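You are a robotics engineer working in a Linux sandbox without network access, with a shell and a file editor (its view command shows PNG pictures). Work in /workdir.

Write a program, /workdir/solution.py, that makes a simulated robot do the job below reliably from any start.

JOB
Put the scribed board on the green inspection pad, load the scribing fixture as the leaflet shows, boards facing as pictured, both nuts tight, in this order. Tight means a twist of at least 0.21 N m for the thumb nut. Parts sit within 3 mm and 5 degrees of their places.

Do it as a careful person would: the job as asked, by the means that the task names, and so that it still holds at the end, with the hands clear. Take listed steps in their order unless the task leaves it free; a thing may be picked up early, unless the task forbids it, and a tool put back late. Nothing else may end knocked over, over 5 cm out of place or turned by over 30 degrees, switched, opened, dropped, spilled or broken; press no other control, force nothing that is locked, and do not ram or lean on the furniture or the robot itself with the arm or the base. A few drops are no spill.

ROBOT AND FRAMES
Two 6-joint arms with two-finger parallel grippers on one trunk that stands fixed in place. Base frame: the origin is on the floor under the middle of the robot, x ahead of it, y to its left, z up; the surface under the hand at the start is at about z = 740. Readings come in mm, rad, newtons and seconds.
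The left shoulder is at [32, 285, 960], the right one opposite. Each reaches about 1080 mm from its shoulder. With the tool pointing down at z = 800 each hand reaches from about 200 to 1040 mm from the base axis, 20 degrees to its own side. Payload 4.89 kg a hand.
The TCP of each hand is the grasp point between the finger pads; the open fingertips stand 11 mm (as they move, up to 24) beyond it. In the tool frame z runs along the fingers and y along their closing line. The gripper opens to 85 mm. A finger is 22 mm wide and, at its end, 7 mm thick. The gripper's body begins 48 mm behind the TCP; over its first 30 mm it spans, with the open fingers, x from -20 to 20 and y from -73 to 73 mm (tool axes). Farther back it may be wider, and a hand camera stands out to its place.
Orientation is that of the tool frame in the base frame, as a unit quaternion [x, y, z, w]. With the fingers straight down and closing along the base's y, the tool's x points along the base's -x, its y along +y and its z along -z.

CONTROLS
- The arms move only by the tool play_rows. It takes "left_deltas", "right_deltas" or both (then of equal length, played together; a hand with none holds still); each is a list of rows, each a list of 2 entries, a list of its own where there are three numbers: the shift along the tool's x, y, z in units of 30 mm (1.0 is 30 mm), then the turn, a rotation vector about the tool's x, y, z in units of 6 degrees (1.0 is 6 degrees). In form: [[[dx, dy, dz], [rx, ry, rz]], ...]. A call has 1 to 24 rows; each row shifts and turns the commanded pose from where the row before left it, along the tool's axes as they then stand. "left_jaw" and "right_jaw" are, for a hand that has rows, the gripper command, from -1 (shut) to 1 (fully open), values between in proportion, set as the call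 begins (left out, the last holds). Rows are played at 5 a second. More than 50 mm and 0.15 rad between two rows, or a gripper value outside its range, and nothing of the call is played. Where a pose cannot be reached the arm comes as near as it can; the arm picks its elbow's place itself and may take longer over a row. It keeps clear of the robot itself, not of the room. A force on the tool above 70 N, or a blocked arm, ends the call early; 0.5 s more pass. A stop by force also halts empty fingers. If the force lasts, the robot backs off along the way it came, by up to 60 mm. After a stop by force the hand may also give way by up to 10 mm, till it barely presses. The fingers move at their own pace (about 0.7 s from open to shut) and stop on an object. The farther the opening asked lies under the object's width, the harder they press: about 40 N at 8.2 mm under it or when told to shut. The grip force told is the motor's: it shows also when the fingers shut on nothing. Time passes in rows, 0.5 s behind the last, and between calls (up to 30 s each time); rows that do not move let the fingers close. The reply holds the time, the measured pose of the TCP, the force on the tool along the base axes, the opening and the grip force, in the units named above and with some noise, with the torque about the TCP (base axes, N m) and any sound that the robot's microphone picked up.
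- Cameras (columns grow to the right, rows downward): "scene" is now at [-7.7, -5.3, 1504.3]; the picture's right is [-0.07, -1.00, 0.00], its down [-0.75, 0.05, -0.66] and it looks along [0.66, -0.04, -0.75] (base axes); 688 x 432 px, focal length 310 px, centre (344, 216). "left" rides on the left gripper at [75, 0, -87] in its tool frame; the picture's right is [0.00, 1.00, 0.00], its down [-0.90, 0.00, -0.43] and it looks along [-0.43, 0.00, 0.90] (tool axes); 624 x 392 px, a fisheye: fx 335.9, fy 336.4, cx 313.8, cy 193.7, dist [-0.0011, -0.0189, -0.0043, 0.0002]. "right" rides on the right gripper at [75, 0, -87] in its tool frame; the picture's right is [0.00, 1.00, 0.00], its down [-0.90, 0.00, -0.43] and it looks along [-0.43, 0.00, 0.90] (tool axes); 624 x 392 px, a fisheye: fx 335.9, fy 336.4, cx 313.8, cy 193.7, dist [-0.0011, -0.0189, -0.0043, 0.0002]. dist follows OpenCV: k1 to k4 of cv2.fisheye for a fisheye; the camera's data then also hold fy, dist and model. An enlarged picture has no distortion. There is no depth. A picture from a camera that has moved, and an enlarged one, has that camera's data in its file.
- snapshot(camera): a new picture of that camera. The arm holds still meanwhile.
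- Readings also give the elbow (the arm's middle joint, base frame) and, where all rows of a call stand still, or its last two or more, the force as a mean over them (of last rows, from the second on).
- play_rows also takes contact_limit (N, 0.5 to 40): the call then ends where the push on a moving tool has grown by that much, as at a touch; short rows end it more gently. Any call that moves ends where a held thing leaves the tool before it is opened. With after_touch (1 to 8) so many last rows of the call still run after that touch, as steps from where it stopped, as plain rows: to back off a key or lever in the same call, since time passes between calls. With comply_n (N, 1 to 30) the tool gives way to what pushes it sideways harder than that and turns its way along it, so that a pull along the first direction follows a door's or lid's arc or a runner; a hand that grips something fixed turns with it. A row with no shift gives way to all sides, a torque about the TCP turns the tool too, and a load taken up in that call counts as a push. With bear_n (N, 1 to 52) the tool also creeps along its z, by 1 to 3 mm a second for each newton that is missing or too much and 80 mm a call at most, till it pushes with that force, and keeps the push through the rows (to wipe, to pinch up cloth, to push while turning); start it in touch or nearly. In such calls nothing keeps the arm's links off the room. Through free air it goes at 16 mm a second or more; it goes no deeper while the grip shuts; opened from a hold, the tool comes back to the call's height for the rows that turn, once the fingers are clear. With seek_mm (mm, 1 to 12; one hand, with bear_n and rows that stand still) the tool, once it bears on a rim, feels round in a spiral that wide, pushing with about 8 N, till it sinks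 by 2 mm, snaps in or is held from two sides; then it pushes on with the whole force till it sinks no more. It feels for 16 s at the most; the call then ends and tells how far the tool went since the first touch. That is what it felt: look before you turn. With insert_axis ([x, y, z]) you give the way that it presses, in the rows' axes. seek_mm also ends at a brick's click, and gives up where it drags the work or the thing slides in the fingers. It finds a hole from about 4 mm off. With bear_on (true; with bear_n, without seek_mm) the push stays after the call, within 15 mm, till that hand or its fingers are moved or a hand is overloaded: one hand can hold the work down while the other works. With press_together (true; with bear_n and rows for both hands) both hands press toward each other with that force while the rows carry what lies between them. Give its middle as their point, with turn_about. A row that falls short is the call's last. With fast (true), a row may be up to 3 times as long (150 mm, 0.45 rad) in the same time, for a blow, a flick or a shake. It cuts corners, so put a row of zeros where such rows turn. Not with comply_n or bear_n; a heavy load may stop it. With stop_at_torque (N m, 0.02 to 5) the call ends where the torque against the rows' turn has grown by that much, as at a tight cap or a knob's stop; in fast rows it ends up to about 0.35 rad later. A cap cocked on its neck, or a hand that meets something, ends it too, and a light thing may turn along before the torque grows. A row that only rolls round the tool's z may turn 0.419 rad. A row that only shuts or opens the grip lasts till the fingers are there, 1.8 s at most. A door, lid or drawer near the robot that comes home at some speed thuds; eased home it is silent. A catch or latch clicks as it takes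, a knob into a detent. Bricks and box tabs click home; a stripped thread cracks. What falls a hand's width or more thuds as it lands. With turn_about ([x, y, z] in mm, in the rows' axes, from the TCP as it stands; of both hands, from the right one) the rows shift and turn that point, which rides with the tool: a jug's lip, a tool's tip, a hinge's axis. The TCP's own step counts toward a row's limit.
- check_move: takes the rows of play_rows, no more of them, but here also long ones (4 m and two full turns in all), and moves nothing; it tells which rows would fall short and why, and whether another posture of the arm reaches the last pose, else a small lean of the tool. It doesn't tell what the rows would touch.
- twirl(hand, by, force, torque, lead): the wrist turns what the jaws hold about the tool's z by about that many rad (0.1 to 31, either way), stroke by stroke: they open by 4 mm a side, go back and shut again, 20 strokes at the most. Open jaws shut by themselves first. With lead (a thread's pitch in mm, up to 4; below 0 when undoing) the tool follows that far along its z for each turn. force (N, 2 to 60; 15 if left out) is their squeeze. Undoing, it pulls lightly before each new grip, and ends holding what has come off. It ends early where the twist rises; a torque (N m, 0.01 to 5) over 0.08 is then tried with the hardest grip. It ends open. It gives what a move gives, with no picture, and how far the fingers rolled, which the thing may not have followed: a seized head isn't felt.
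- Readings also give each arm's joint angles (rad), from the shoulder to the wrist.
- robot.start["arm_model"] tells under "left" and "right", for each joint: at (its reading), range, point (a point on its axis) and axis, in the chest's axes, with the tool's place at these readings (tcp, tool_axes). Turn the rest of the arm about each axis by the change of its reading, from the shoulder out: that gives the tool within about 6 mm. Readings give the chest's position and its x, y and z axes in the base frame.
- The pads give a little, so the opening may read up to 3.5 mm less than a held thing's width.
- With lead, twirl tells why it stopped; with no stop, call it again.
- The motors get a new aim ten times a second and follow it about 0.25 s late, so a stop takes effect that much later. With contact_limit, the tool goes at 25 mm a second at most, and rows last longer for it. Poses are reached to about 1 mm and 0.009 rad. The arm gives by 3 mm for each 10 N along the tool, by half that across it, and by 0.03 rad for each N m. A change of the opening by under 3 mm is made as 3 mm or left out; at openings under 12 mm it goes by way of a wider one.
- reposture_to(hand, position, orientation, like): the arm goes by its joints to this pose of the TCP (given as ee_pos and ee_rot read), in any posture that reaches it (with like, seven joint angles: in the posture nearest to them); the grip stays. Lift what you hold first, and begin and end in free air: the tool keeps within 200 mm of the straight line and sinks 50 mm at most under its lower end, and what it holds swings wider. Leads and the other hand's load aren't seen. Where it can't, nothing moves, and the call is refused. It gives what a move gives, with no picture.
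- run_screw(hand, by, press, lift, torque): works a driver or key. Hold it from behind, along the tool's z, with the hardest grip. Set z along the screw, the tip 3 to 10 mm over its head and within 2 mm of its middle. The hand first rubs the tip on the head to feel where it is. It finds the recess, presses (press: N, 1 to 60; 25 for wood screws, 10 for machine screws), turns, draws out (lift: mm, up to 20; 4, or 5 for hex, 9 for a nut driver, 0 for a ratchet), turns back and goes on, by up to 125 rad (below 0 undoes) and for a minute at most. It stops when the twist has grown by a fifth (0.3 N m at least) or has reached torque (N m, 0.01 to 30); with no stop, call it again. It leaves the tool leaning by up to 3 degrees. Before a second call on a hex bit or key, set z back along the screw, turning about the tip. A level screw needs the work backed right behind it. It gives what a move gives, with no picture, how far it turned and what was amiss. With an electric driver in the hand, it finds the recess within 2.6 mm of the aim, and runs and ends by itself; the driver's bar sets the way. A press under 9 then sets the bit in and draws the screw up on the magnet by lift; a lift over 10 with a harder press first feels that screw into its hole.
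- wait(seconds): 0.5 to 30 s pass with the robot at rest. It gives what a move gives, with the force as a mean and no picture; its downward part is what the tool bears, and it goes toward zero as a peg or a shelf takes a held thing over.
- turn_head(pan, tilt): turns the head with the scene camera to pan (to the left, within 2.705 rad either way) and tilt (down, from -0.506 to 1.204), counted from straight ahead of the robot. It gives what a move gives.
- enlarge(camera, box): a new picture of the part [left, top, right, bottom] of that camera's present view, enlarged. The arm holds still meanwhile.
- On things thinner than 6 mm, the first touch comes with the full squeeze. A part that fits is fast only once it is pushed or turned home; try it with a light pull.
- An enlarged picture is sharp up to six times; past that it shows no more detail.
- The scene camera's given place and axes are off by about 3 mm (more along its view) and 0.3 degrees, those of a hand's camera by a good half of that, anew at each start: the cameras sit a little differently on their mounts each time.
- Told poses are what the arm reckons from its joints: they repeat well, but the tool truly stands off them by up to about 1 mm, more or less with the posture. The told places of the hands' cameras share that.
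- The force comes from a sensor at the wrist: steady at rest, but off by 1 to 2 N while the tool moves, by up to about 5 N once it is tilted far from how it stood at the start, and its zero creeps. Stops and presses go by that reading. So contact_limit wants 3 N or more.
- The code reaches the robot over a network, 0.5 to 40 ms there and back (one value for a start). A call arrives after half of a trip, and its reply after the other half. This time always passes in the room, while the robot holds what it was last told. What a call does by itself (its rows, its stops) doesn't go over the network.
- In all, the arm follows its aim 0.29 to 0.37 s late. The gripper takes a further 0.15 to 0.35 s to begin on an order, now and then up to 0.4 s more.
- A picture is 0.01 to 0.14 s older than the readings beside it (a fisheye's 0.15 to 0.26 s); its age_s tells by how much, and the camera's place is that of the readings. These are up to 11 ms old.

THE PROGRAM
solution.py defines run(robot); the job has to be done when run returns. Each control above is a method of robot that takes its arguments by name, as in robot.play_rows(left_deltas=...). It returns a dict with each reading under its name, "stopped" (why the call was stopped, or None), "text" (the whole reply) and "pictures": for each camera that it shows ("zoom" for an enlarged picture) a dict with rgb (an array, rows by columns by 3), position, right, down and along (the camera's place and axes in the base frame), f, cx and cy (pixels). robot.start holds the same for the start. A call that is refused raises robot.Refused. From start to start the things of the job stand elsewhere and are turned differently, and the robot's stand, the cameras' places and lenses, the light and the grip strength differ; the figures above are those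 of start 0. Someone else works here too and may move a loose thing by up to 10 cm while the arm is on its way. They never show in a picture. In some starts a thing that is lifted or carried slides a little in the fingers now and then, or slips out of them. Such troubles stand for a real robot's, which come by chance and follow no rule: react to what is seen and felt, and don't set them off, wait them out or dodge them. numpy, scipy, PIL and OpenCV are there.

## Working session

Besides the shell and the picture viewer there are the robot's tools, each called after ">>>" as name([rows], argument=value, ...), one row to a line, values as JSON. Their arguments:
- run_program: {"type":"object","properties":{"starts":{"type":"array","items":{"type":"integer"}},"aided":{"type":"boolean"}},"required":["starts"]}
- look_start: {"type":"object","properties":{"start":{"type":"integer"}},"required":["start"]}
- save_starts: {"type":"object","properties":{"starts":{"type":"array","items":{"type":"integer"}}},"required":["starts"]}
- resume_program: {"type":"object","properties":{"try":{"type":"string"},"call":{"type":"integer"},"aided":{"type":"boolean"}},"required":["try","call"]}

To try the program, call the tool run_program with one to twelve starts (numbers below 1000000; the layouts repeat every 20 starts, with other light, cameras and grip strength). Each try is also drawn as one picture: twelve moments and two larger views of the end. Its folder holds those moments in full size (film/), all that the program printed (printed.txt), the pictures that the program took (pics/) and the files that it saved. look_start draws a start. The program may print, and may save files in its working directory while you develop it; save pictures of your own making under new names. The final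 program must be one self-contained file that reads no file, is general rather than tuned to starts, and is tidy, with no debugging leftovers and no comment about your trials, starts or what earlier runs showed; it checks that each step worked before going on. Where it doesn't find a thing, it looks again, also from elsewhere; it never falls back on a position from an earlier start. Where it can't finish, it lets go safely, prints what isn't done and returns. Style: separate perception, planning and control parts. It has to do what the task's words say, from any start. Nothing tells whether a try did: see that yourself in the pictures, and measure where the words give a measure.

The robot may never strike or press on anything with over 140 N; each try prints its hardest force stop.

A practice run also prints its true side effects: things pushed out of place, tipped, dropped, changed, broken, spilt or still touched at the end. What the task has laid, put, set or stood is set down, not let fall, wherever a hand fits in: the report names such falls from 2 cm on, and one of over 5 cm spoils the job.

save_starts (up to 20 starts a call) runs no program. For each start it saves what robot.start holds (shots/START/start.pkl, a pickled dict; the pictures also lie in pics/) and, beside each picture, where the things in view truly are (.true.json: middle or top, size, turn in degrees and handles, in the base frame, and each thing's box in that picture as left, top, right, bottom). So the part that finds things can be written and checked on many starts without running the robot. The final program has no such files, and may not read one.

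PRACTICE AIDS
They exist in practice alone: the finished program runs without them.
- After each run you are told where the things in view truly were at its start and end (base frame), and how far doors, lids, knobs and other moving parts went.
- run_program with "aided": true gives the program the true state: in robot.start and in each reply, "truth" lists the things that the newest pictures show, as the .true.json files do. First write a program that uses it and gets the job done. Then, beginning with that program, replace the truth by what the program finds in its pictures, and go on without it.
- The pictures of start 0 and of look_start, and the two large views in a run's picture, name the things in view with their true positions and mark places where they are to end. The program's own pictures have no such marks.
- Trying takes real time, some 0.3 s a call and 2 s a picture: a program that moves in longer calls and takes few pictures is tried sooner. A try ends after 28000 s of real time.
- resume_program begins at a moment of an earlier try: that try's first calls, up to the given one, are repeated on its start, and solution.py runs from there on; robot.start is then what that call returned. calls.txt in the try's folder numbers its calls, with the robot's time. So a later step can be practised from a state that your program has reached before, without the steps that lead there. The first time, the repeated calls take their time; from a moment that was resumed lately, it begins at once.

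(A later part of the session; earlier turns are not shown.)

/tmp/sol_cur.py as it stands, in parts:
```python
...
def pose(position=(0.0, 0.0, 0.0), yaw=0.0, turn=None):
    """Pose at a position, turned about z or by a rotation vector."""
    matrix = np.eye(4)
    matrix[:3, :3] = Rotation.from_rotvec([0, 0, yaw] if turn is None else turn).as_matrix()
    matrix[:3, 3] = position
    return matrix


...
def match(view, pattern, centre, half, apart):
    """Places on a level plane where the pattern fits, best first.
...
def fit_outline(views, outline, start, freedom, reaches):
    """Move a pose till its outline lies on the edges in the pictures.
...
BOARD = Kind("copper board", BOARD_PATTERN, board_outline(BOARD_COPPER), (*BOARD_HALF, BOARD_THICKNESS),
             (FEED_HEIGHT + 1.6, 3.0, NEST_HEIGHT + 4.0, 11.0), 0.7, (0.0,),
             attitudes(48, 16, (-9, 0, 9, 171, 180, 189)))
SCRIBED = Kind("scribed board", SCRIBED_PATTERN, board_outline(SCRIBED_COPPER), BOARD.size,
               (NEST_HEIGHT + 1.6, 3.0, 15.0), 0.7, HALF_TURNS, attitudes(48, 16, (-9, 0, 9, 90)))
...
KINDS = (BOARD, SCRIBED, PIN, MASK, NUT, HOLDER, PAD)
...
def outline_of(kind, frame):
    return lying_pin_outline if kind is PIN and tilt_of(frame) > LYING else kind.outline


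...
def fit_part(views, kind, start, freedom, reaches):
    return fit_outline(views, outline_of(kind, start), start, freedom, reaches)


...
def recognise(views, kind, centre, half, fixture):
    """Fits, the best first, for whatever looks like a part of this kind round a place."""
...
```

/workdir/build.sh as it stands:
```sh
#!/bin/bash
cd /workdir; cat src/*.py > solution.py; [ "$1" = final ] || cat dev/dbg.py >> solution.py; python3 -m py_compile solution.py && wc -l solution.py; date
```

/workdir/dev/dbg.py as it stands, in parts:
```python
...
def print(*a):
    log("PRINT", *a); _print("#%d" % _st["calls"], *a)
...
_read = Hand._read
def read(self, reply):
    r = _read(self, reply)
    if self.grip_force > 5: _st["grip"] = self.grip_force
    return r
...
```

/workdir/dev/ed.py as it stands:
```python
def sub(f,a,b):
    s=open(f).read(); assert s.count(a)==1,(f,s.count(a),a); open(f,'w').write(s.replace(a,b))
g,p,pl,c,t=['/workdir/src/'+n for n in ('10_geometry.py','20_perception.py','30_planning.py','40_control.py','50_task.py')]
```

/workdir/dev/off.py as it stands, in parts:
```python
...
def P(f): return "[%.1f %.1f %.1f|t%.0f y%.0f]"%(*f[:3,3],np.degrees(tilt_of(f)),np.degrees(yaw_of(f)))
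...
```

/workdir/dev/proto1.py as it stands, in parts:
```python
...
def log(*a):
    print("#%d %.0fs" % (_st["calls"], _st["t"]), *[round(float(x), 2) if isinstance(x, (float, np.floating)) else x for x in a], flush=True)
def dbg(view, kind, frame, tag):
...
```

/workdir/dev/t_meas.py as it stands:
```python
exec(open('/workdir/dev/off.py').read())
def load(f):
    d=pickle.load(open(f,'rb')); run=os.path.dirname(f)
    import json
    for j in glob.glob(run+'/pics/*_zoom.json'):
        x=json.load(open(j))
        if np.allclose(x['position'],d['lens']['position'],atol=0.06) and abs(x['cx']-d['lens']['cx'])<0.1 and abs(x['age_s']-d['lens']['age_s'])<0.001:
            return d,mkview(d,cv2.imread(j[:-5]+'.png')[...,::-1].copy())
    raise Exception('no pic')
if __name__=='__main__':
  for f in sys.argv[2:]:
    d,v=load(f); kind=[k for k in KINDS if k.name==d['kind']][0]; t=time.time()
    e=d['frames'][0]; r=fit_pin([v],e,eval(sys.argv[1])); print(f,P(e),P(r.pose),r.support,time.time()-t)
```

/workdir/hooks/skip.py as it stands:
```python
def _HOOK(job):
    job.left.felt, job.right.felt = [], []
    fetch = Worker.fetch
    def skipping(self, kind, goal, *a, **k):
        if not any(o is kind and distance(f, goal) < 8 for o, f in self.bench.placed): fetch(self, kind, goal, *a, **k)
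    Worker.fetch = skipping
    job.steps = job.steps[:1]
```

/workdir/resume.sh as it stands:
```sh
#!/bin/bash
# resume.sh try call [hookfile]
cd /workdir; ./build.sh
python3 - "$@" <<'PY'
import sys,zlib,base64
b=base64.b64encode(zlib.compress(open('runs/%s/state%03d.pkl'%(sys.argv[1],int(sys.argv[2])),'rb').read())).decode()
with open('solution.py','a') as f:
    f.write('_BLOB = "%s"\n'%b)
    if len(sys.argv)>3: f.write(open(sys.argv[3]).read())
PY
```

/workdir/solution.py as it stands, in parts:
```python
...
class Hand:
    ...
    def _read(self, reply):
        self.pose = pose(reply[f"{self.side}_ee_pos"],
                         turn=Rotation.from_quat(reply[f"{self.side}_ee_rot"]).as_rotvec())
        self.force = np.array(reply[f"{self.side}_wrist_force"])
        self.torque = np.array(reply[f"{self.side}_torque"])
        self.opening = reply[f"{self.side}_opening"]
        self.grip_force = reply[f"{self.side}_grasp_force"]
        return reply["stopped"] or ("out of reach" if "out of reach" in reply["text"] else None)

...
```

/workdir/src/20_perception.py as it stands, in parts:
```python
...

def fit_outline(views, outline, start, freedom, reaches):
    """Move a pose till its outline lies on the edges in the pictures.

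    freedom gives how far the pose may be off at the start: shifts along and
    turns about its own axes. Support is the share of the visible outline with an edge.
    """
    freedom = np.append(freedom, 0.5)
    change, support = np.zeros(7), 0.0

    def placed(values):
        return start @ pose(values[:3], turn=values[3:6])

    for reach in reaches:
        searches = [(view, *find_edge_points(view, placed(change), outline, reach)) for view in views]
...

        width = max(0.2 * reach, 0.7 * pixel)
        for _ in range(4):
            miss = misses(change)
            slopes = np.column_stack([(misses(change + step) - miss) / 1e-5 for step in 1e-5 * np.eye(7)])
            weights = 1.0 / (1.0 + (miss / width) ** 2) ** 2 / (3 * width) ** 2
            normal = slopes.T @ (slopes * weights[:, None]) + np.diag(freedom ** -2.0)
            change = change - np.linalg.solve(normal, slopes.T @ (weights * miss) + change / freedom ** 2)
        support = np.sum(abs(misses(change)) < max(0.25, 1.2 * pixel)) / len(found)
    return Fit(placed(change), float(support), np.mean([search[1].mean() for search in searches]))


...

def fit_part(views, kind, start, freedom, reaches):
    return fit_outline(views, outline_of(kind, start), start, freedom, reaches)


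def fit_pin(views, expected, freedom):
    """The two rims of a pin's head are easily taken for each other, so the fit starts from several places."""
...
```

```bash
cd /workdir && cp -r src src_bak_5 && python3 - <<'EOF'
exec(open('dev/ed.py').read())
sub(p,'''def fit_outline(views, outline, start, freedom, reaches):
    """Move a pose till its outline lies on the edges in the pictures.

    freedom gives how far the pose may be off at the start: shifts along and
    turns about its own axes. Support is the share of the visible outline with an edge.
    """''','''def fit_outline(views, outline, start, freedom, reaches, tolerance):
    """Move a pose till its outline lies on the edges in the pictures.

    freedom gives how far the pose may be off at the start: shifts along and turns about
    its own axes. Support is the share of the visible outline with an edge within the tolerance.
    """''')
sub(p,"< max(0.25, 1.2 * pixel))","< max(tolerance, 1.2 * pixel))")
sub(p,'''def fit_part(views, kind, start, freedom, reaches):
    return fit_outline(views, outline_of(kind, start), start, freedom, reaches)
''','''def fit_part(views, kind, start, freedom, reaches):
    """Views differ by what the arm is off in each; a board's bold pattern allows leniency for that."""
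    tolerance = 0.7 if kind in (BOARD, SCRIBED) and len(views) > 1 else 0.25
    return fit_outline(views, outline_of(kind, start), start, freedom, reaches, tolerance)
''')
EOF
grep -n "fit_outline" src/*.py
cat > dev/t_multi2.py <<'EOF'
import sys,re
src=open('/workdir/dev/t_meas.py').read().split("if __name__")[0]
exec(src)
from multiprocessing import Pool
cv2.setNumThreads(1)
jobs=[]
for run in sorted(glob.glob('runs/049_*')):
    fx=None
    for l in open(run+'/log.txt'):
        m=re.match(r'#(\d+) \S+ calib .*?\] \[.*?\] \[(\S+) (\S+) (\S+)\|\S+ \S+ (\S+)\]',l)
        if m: fx=pose([float(x) for x in m.groups()[1:4]],np.radians(float(m.group(5))))
        m=re.match(r'#(\d+) \S+ recognise board \[\s*(\S+)\s+(\S+?)\s*\] (\S+) \[(.*)\] cpu',l)
        if m and fx is not None:
            sup=[float(x) for x in re.findall(r"\] (\d\.\d\d)'",m.group(5))]
            if any(0.3<s<0.9 for s in sup): jobs.append((run,int(m.group(1)),float(m.group(2)),float(m.group(3)),float(m.group(4)),fx,m.group(5)))
def do(j):
    run,call,x,y,half,fx,old=j
    dv=[load(f) for f in sorted(glob.glob('%s/d%03d_r?_board.pkl'%(run,call)))]
    kind=[k for k in KINDS if k.name==dv[0][0]['kind']][0]
    r=recognise([v for d,v in dv],kind,np.array([x,y,760.]),half,fx)
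    o=[(np.array([float(a),float(b),float(c)]),float(s)) for a,b,c,s in re.findall(r"\[(\S+) (\S+) (\S+)\|[^\]]*\] (\d\.\d\d)",old)]
    out=[]
    for f in r:
        near=[s for p_,s in o if np.linalg.norm(p_-f.pose[:3,3])<3]
        os_=near[0] if near else None
        if f.support>0.45 and (os_ is None or (os_<0.9)): out.append("%s %s->%.2f"%(P(f.pose),os_,f.support))
    return "%s %d n%d %s %s"%(run[5:],call,len(dv),kind.name[:3],out)
print(len(jobs))
with Pool(8) as pool:
    for s in pool.imap(do,jobs[:90]): print(s)
EOF
nproc; timeout 560 python3 dev/t_multi2.py | cut -c1-260
```

```text
src/20_perception.py:392:def fit_outline(views, outline, start, freedom, reaches, tolerance):
src/20_perception.py:582:    return fit_outline(views, outline_of(kind, start), start, freedom, reaches, tolerance)
2
78
049_start0 77 n2 scr ['[628.3 -0.6 766.4|t4 y0] 0.53->0.53', '[664.2 -19.6 767.9|t7 y-0] None->0.47', '[625.5 -36.4 774.1|t7 y0] None->0.47']
049_start0 140 n2 cop ['[664.8 -58.7 778.4|t27 y-171] 0.67->0.67']
049_start0 207 n2 cop ['[675.8 386.9 759.2|t0 y-23] 0.69->0.69']
049_start0 230 n2 cop []
049_start0 317 n2 cop ['[701.1 -19.7 764.5|t0 y0] 0.77->0.77']
049_start0 429 n2 cop ['[613.5 215.2 740.4|t34 y-101] None->0.58']
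049_start1 71 n2 scr ['[679.4 48.7 764.5|t3 y-0] 0.54->0.54', '[679.3 10.6 763.9|t1 y-0] 0.52->0.52']
049_start1 98 n2 scr []
049_start1 104 n3 scr ['[631.9 30.6 756.6|t36 y-1] 0.79->1.00']
049_start1 140 n2 cop ['[681.5 352.0 759.2|t2 y-0] 0.58->0.58']
049_start1 185 n2 cop ['[602.2 227.5 759.5|t0 y174] 0.57->0.57']
049_start1 263 n2 cop ['[555.1 28.3 750.3|t37 y0] None->0.48']
049_start1 291 n2 cop ['[475.0 408.9 743.2|t1 y90] None->1.00']
049_start1 316 n2 cop []
049_start1 348 n2 cop ['[487.5 409.3 743.7|t1 y90] 0.55->0.55']
049_start1 374 n2 cop ['[752.2 28.5 762.4|t0 y-0] 0.79->0.79']
049_start1 437 n2 cop ['[753.0 92.5 762.6|t1 y-0] 0.67->0.67']
049_start1 441 n2 cop []
049_start1 445 n2 cop []
049_start1 449 n2 cop []
049_start1 455 n3 cop []
049_start1 461 n3 cop []
049_start1 473 n2 cop ['[647.4 195.3 748.3|t16 y-3] 0.51->0.52']
049_start1 487 n2 cop []
049_start10 71 n2 scr ['[680.1 11.3 766.4|t4 y0] None->0.53', '[680.0 49.3 766.0|t3 y0] 0.52->0.53']
049_start10 216 n2 cop ['[722.7 426.2 758.9|t1 y-28] None->0.78']
049_start10 326 n2 cop []
049_start10 350 n2 cop ['[749.7 94.9 768.4|t1 y-0] 0.89->0.90']
049_start10 412 n2 cop []
049_start10 432 n2 cop ['[752.0 -21.9 766.1|t1 y-0] None->0.58']
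049_start10 436 n2 cop []
049_start10 440 n2 cop []
049_start10 450 n2 cop []
049_start10 460 n2 cop ['[686.3 207.9 743.7|t10 y166] 0.5->0.50']
049_start10 466 n3 cop []
049_start10 476 n2 cop []
049_start10 480 n2 cop ['[684.9 207.7 746.5|t7 y167] 0.51->0.49']
049_start10 490 n2 cop ['[679.9 -34.4 766.4|t0 y0] 0.81->0.90', '[752.9 -34.1 766.5|t0 y-0] 0.81->0.81']
049_start10 494 n2 cop []
049_start10 506 n3 cop []
049_start15 71 n2 scr ['[630.1 0.2 765.8|t0 y180] 0.53->0.53', '[630.1 -37.9 765.8|t1 y0] 0.52->0.52']
049_start15 354 n2 cop ['[595.2 118.7 759.1|t23 y-130] 0.59->0.59']
049_start15 360 n3 cop ['[613.1 138.2 749.9|t15 y51] 0.78->0.96']
049_start18 77 n2 scr ['[675.4 -37.2 773.5|t7 y-0] None->0.49', '[714.5 -20.4 767.2|t7 y-1] 0.47->0.47']
049_start18 138 n2 cop ['[767.3 373.5 759.6|t0 y-20] 0.67->0.67']
049_start18 162 n2 cop ['[742.9 314.6 760.1|t1 y156] 0.79->0.79']
049_start18 168 n3 cop ['[642.3 251.8 750.2|t22 y174] 0.87->0.99']
049_start18 368 n2 cop ['[750.4 -84.6 763.4|t1 y-0] None->1.00', '[678.0 -72.4 763.8|t1 y-0] 0.6->0.60']
049_start18 374 n3 cop ['[750.7 36.2 768.0|t8 y1] 0.67->1.00']
049_start18 380 n3 cop ['[677.9 -84.2 765.2|t0 y0] 0.87->1.00']
049_start18 386 n3 cop ['[751.1 -83.5 764.2|t1 y-0] 0.77->1.00']
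049_start18 717 n2 cop ['[678.0 -71.6 765.9|t1 y-1] 0.61->0.62', '[749.9 16.5 770.9|t8 y4] 0.62->0.62', '[749.6 -71.0 765.9|t1 y-0] 0.58->0.58']
049_start2 92 n2 scr ['[679.7 49.2 765.7|t5 y0] 0.53->0.53']
049_start2 181 n2 cop ['[661.2 339.7 772.2|t6 y-32] 0.56->0.55']
049_start2 208 n2 cop []
049_start2 214 n3 cop ['[629.7 156.6 753.2|t24 y64] 0.79->1.00']
049_start2 292 n2 cop ['[604.8 368.1 760.0|t0 y152] 0.56->0.56']
049_start2 320 n2 cop ['[487.3 409.7 741.8|t0 y-90] 0.55->0.55']
049_start4 94 n2 scr []
049_start4 119 n2 scr []
049_start4 125 n3 scr ['[716.7 -18.9 768.5|t6 y-0] 0.83->1.00']
049_start4 159 n2 cop ['[757.9 307.9 759.3|t1 y-178] 0.56->0.57']
049_start4 216 n2 cop []
049_start4 386 n3 cop ['[741.2 11.2 767.5|t8 y17] 0.69->1.00']
049_start4 580 n2 cop ['[741.6 8.8 767.0|t9 y21] 0.75->0.75']
049_start4 586 n3 cop ['[729.2 -20.5 768.4|t15 y0] 0.87->1.00']
049_start4 701 n2 cop ['[801.9 55.8 763.9|t0 y-0] 0.6->0.60']
049_start6 71 n2 scr ['[679.3 10.9 765.3|t0 y0] 0.53->0.52']
049_start6 104 n2 cop []
049_start6 128 n2 cop ['[557.0 28.7 741.9|t1 y-0] 0.45->0.45']
049_start6 188 n2 cop ['[647.9 326.8 759.8|t0 y-22] 0.67->0.67']
049_start6 213 n2 cop []
049_start6 219 n3 cop ['[628.5 137.4 754.4|t17 y73] 0.63->0.82']
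049_start6 231 n3 cop []
049_start6 289 n2 cop ['[556.7 29.0 743.4|t2 y-1] None->0.45']
049_start6 295 n3 cop ['[628.4 137.3 754.0|t18 y73] 0.87->0.87']
049_start6 379 n2 cop ['[615.9 279.5 765.6|t13 y-54] 0.56->0.55']
049_start6 385 n3 cop ['[617.5 279.0 761.7|t13 y-54] 0.55->0.60']
```

```bash
cd /workdir && ./resume.sh 049_start18 362 hooks/skip.py
```

```text
2186 solution.py
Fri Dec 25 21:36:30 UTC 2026
```

>>> resume_program(try="049_start18", call=362)

```text
start 18: the program ran to its end; ended at 525 s after 9 calls; force stops 0; side effects: none; picture: runs/050_start18/film.png
truly, at the start (base frame, mm): scribed board middle [679.0, -20.0, 765.0], turned -90.0 degrees; green inspection pad top [565.0, -20.0, 742.0], turned 90.0 degrees; small copper board middle [768.0, 374.0, 759.0], turned -110.0 degrees; small copper board middle [744.0, 314.0, 759.0], turned 66.0 degrees; small copper board middle [720.0, 255.0, 759.0], turned -115.0 degrees; small copper board middle [701.0, 401.0, 759.0], turned 71.0 degrees; small copper board middle [677.0, 341.0, 759.0], turned -111.0 degrees; small copper board middle [654.0, 282.0, 759.0], turned 65.0 degrees; window mask middle [811.0, -389.0, 755.0], turned 170.0 degrees; locating pin middle [556.0, -197.0, 766.0], turned 63.0 degrees; locating pin middle [535.0, -237.0, 766.0], turned 63.0 degrees; thumb nut middle [766.0, -183.0, 747.0], turned -80.0 degrees; thumb nut middle [758.0, -238.0, 747.0], turned -1.0 degrees; pin holder middle [523.0, -261.0, 748.0], turned -117.0 degrees; feed plate middle [711.0, 328.0, 749.0], turned -112.0 degrees
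truly, at the end (base frame, mm): scribed board middle [564.0, -20.0, 743.0], turned -90.0 degrees; green inspection pad top [565.0, -20.0, 742.0], turned 90.0 degrees; small copper board middle [752.0, 36.0, 767.0], turned -89.0 degrees; small copper board middle [751.0, -20.0, 765.0], turned -90.0 degrees; small copper board middle [751.0, -84.0, 765.0], turned -90.0 degrees; small copper board middle [701.0, 401.0, 759.0], turned 71.0 degrees; small copper board middle [679.0, -20.0, 765.0], turned -90.0 degrees; small copper board middle [679.0, -84.0, 765.0], turned -90.0 degrees; window mask middle [811.0, -389.0, 755.0], turned 170.0 degrees; locating pin middle [556.0, -197.0, 766.0], turned 63.0 degrees; locating pin middle [535.0, -237.0, 766.0], turned 63.0 degrees; thumb nut middle [766.0, -183.0, 747.0], turned -80.0 degrees; thumb nut middle [758.0, -238.0, 747.0], turned -1.0 degrees; pin holder middle [523.0, -261.0, 748.0], turned -117.0 degrees
```

```bash
cd /workdir && cat runs/050_start18/printed.txt; cut -c1-300 runs/050_start18/log.txt; sed -n 108,121p runs/049_start18/log.txt | cut -c1-260
```

```text
#362 0s checkpoint
#368 519s recognise pad [564. -20.] 120.0 ['[563.74 -20.07 741.68|0.0 0.0 -0.1] 1.00'] cpu 0.08
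#370 521s measure board [563.33 -19.78 743.23|-0.0 -0.1 -0.5] rel [-0.42 0.28 -0.04|-0.0 -0.1 -0.3] [1.0] tool [0.59 -0.42 -60.16|-0.2 -0.5 -0.1] open 84.8
#332 472s feel True [-0.7   0.08 16.54] [-0.4  0.8 -1.6]
#337 478s measure board None rel None [0.0, 0.0] tool None open 49.1
#337 478s checkpoint
#343 485s recognise board [554. 160.] 120.0 ['[554.04 160.14 740.58|0.1 -0.2 -0.3] 1.00'] cpu 0.36
#343 485s grasp copper board [554.04 160.14 741.60|0.0 0.0 -0.3] -> [553.64 160.14 765.38|-0.0 25.0 -0.3] dz 23.78 [38.0, 50.0, 1.0] ov -0.0 cpu 0.57
#347 491s measure board [554.47 159.84 741.48|-0.0 -0.1 -0.2] rel [0.44 -0.30 -0.12|-0.0 -0.1 0.1] [1.0] tool [16.71 -1.12 -33.48|-0.4 -25.3 -0.0] open 50.1
#350 495s feel False [ 0.62 -0.04 -0.16] [0.1 0.9 2.1]
#351 497s feel True [ 0.72 -0.24  2.24] [0.  0.8 2.6]
#355 501s measure board [553.67 159.68 757.99|-0.1 -0.0 -0.3] rel [-0.21 -0.15 0.31|-0.1 -0.0 -0.0] [1.0] tool [9.12 0.16 -21.58|-0.1 -25.0 0.0] open 37.6
#356 505s STOP stopped in row 16 (left hand): the held thing left the tool; the commanded pose is now the measured one [751.8, 43.2, 803.8] [440.4, -430.7, 1098.9]
#356 505s PRINT Trying again: the left hand did not arrive: stopped in row 16 (left hand): the held thing left the tool; the commanded pose is now the measured one
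#356 505s checkpoint
#362 512s measure board None rel None [0.06, 0.3] tool None open 48.8
#362 512s checkpoint
```

```bash
cd /workdir && sed 's/job.steps = job.steps\[:1\]/job.loaded = []; job.steps = [("boards", job.load_boards)]/' hooks/skip.py > hooks/boards.py && ./resume.sh 049_start18 362 hooks/boards.py
```

```text
2186 solution.py
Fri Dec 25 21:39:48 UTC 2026
```

>>> resume_program(try="049_start18", call=362)

```text
start 18: the program ran to its end; ended at 652 s after 102 calls; force stops 0; side effects: none; picture: runs/051_start18/film.png
truly, at the start (base frame, mm): scribed board middle [679.0, -20.0, 765.0], turned -90.0 degrees; green inspection pad top [565.0, -20.0, 742.0], turned 90.0 degrees; small copper board middle [768.0, 374.0, 759.0], turned -110.0 degrees; small copper board middle [744.0, 314.0, 759.0], turned 66.0 degrees; small copper board middle [720.0, 255.0, 759.0], turned -115.0 degrees; small copper board middle [701.0, 401.0, 759.0], turned 71.0 degrees; small copper board middle [677.0, 341.0, 759.0], turned -111.0 degrees; small copper board middle [654.0, 282.0, 759.0], turned 65.0 degrees; window mask middle [811.0, -389.0, 755.0], turned 170.0 degrees; locating pin middle [556.0, -197.0, 766.0], turned 63.0 degrees; locating pin middle [535.0, -237.0, 766.0], turned 63.0 degrees; thumb nut middle [766.0, -183.0, 747.0], turned -80.0 degrees; thumb nut middle [758.0, -238.0, 747.0], turned -1.0 degrees; pin holder middle [523.0, -261.0, 748.0], turned -117.0 degrees; feed plate middle [711.0, 328.0, 749.0], turned -112.0 degrees
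truly, at the end (base frame, mm): scribed board middle [564.0, -20.0, 743.0], turned -90.0 degrees; green inspection pad top [565.0, -20.0, 742.0], turned 90.0 degrees; small copper board middle [751.0, 44.0, 765.0], turned -90.0 degrees; small copper board middle [751.0, -20.0, 765.0], turned -90.0 degrees; small copper board middle [751.0, -84.0, 765.0], turned -90.0 degrees; small copper board middle [679.0, 44.0, 765.0], turned -90.0 degrees; small copper board middle [679.0, -20.0, 765.0], turned -90.0 degrees; small copper board middle [679.0, -84.0, 765.0], turned -90.0 degrees; window mask middle [811.0, -389.0, 755.0], turned 170.0 degrees; locating pin middle [556.0, -197.0, 766.0], turned 63.0 degrees; locating pin middle [535.0, -237.0, 766.0], turned 63.0 degrees; thumb nut middle [766.0, -183.0, 747.0], turned -80.0 degrees; thumb nut middle [758.0, -238.0, 747.0], turned -1.0 degrees; pin holder middle [523.0, -261.0, 748.0], turned -117.0 degrees
#387 Trying again: the copper board has to be gripped anew
```

```bash
cd /workdir && ./build.sh final && awk 'length>120{print FILENAME": "FNR": "length}' solution.py; python3 -m pyflakes solution.py 2>&1 | head; python3 - <<'EOF'
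import ast,re,collections
src=open('/workdir/solution.py').read()
tree=ast.parse(src)
names=collections.Counter(re.findall(r'[A-Za-z_]\w*',src))
defs=set()
for n in ast.walk(tree):
    if isinstance(n,(ast.FunctionDef,ast.ClassDef)): defs.add(n.name)
    if isinstance(n,ast.Name) and isinstance(n.ctx,ast.Store): defs.add(n.id)
    if isinstance(n,ast.Attribute) and isinstance(n.ctx,ast.Store): defs.add(n.attr)
print('once only:',[d for d in defs if names[d]==1])
# unused args/locals
for f in ast.walk(tree):
    if isinstance(f,ast.FunctionDef):
        loads={n.id for n in ast.walk(f) if isinstance(n,ast.Name) and isinstance(n.ctx,ast.Load)}
        st={n.id for n in ast.walk(f) if isinstance(n,ast.Name) and isinstance(n.ctx,ast.Store)}|{a.arg for a in f.args.args}
        u=st-loads-{'_','self'}
        if u: print(f.name,u)
attrs={n.attr for n in ast.walk(tree) if isinstance(n,ast.Attribute) and isinstance(n.ctx,ast.Store)}
ld={n.attr for n in ast.walk(tree) if isinstance(n,ast.Attribute) and isinstance(n.ctx,ast.Load)}
print('attrs never read',attrs-ld)
EOF
grep -nE 'open\(|pickle|truth|start ?[0-9]|TODO|debug' solution.py; md5sum solution.py; cp solution.py final_2.py
```

```text
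1990 solution.py
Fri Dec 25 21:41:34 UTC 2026
python3.13: No module named pyflakes
once only: []
holder_outline {'eye'}
pad_outline {'eye'}
attrs never read {'force'}
174a67e442ea74f10e3d27a018ff8396  solution.py
```

```bash
cd /workdir && python3 - <<'EOF'
exec(open('dev/ed.py').read())
sub(c,'''        self.force = np.array(reply[f"{self.side}_wrist_force"])\n''','')
sub('/workdir/dev/dbg.py','''    r = _read(self, reply)\n''','''    r = _read(self, reply); self.force = np.array(reply[f"{self.side}_wrist_force"])\n''')
EOF
./build.sh final && cp solution.py final_2.py && md5sum solution.py
```

```text
1989 solution.py
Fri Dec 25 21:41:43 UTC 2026
d4258c487b49c0661054471ff45325c5  solution.py
```

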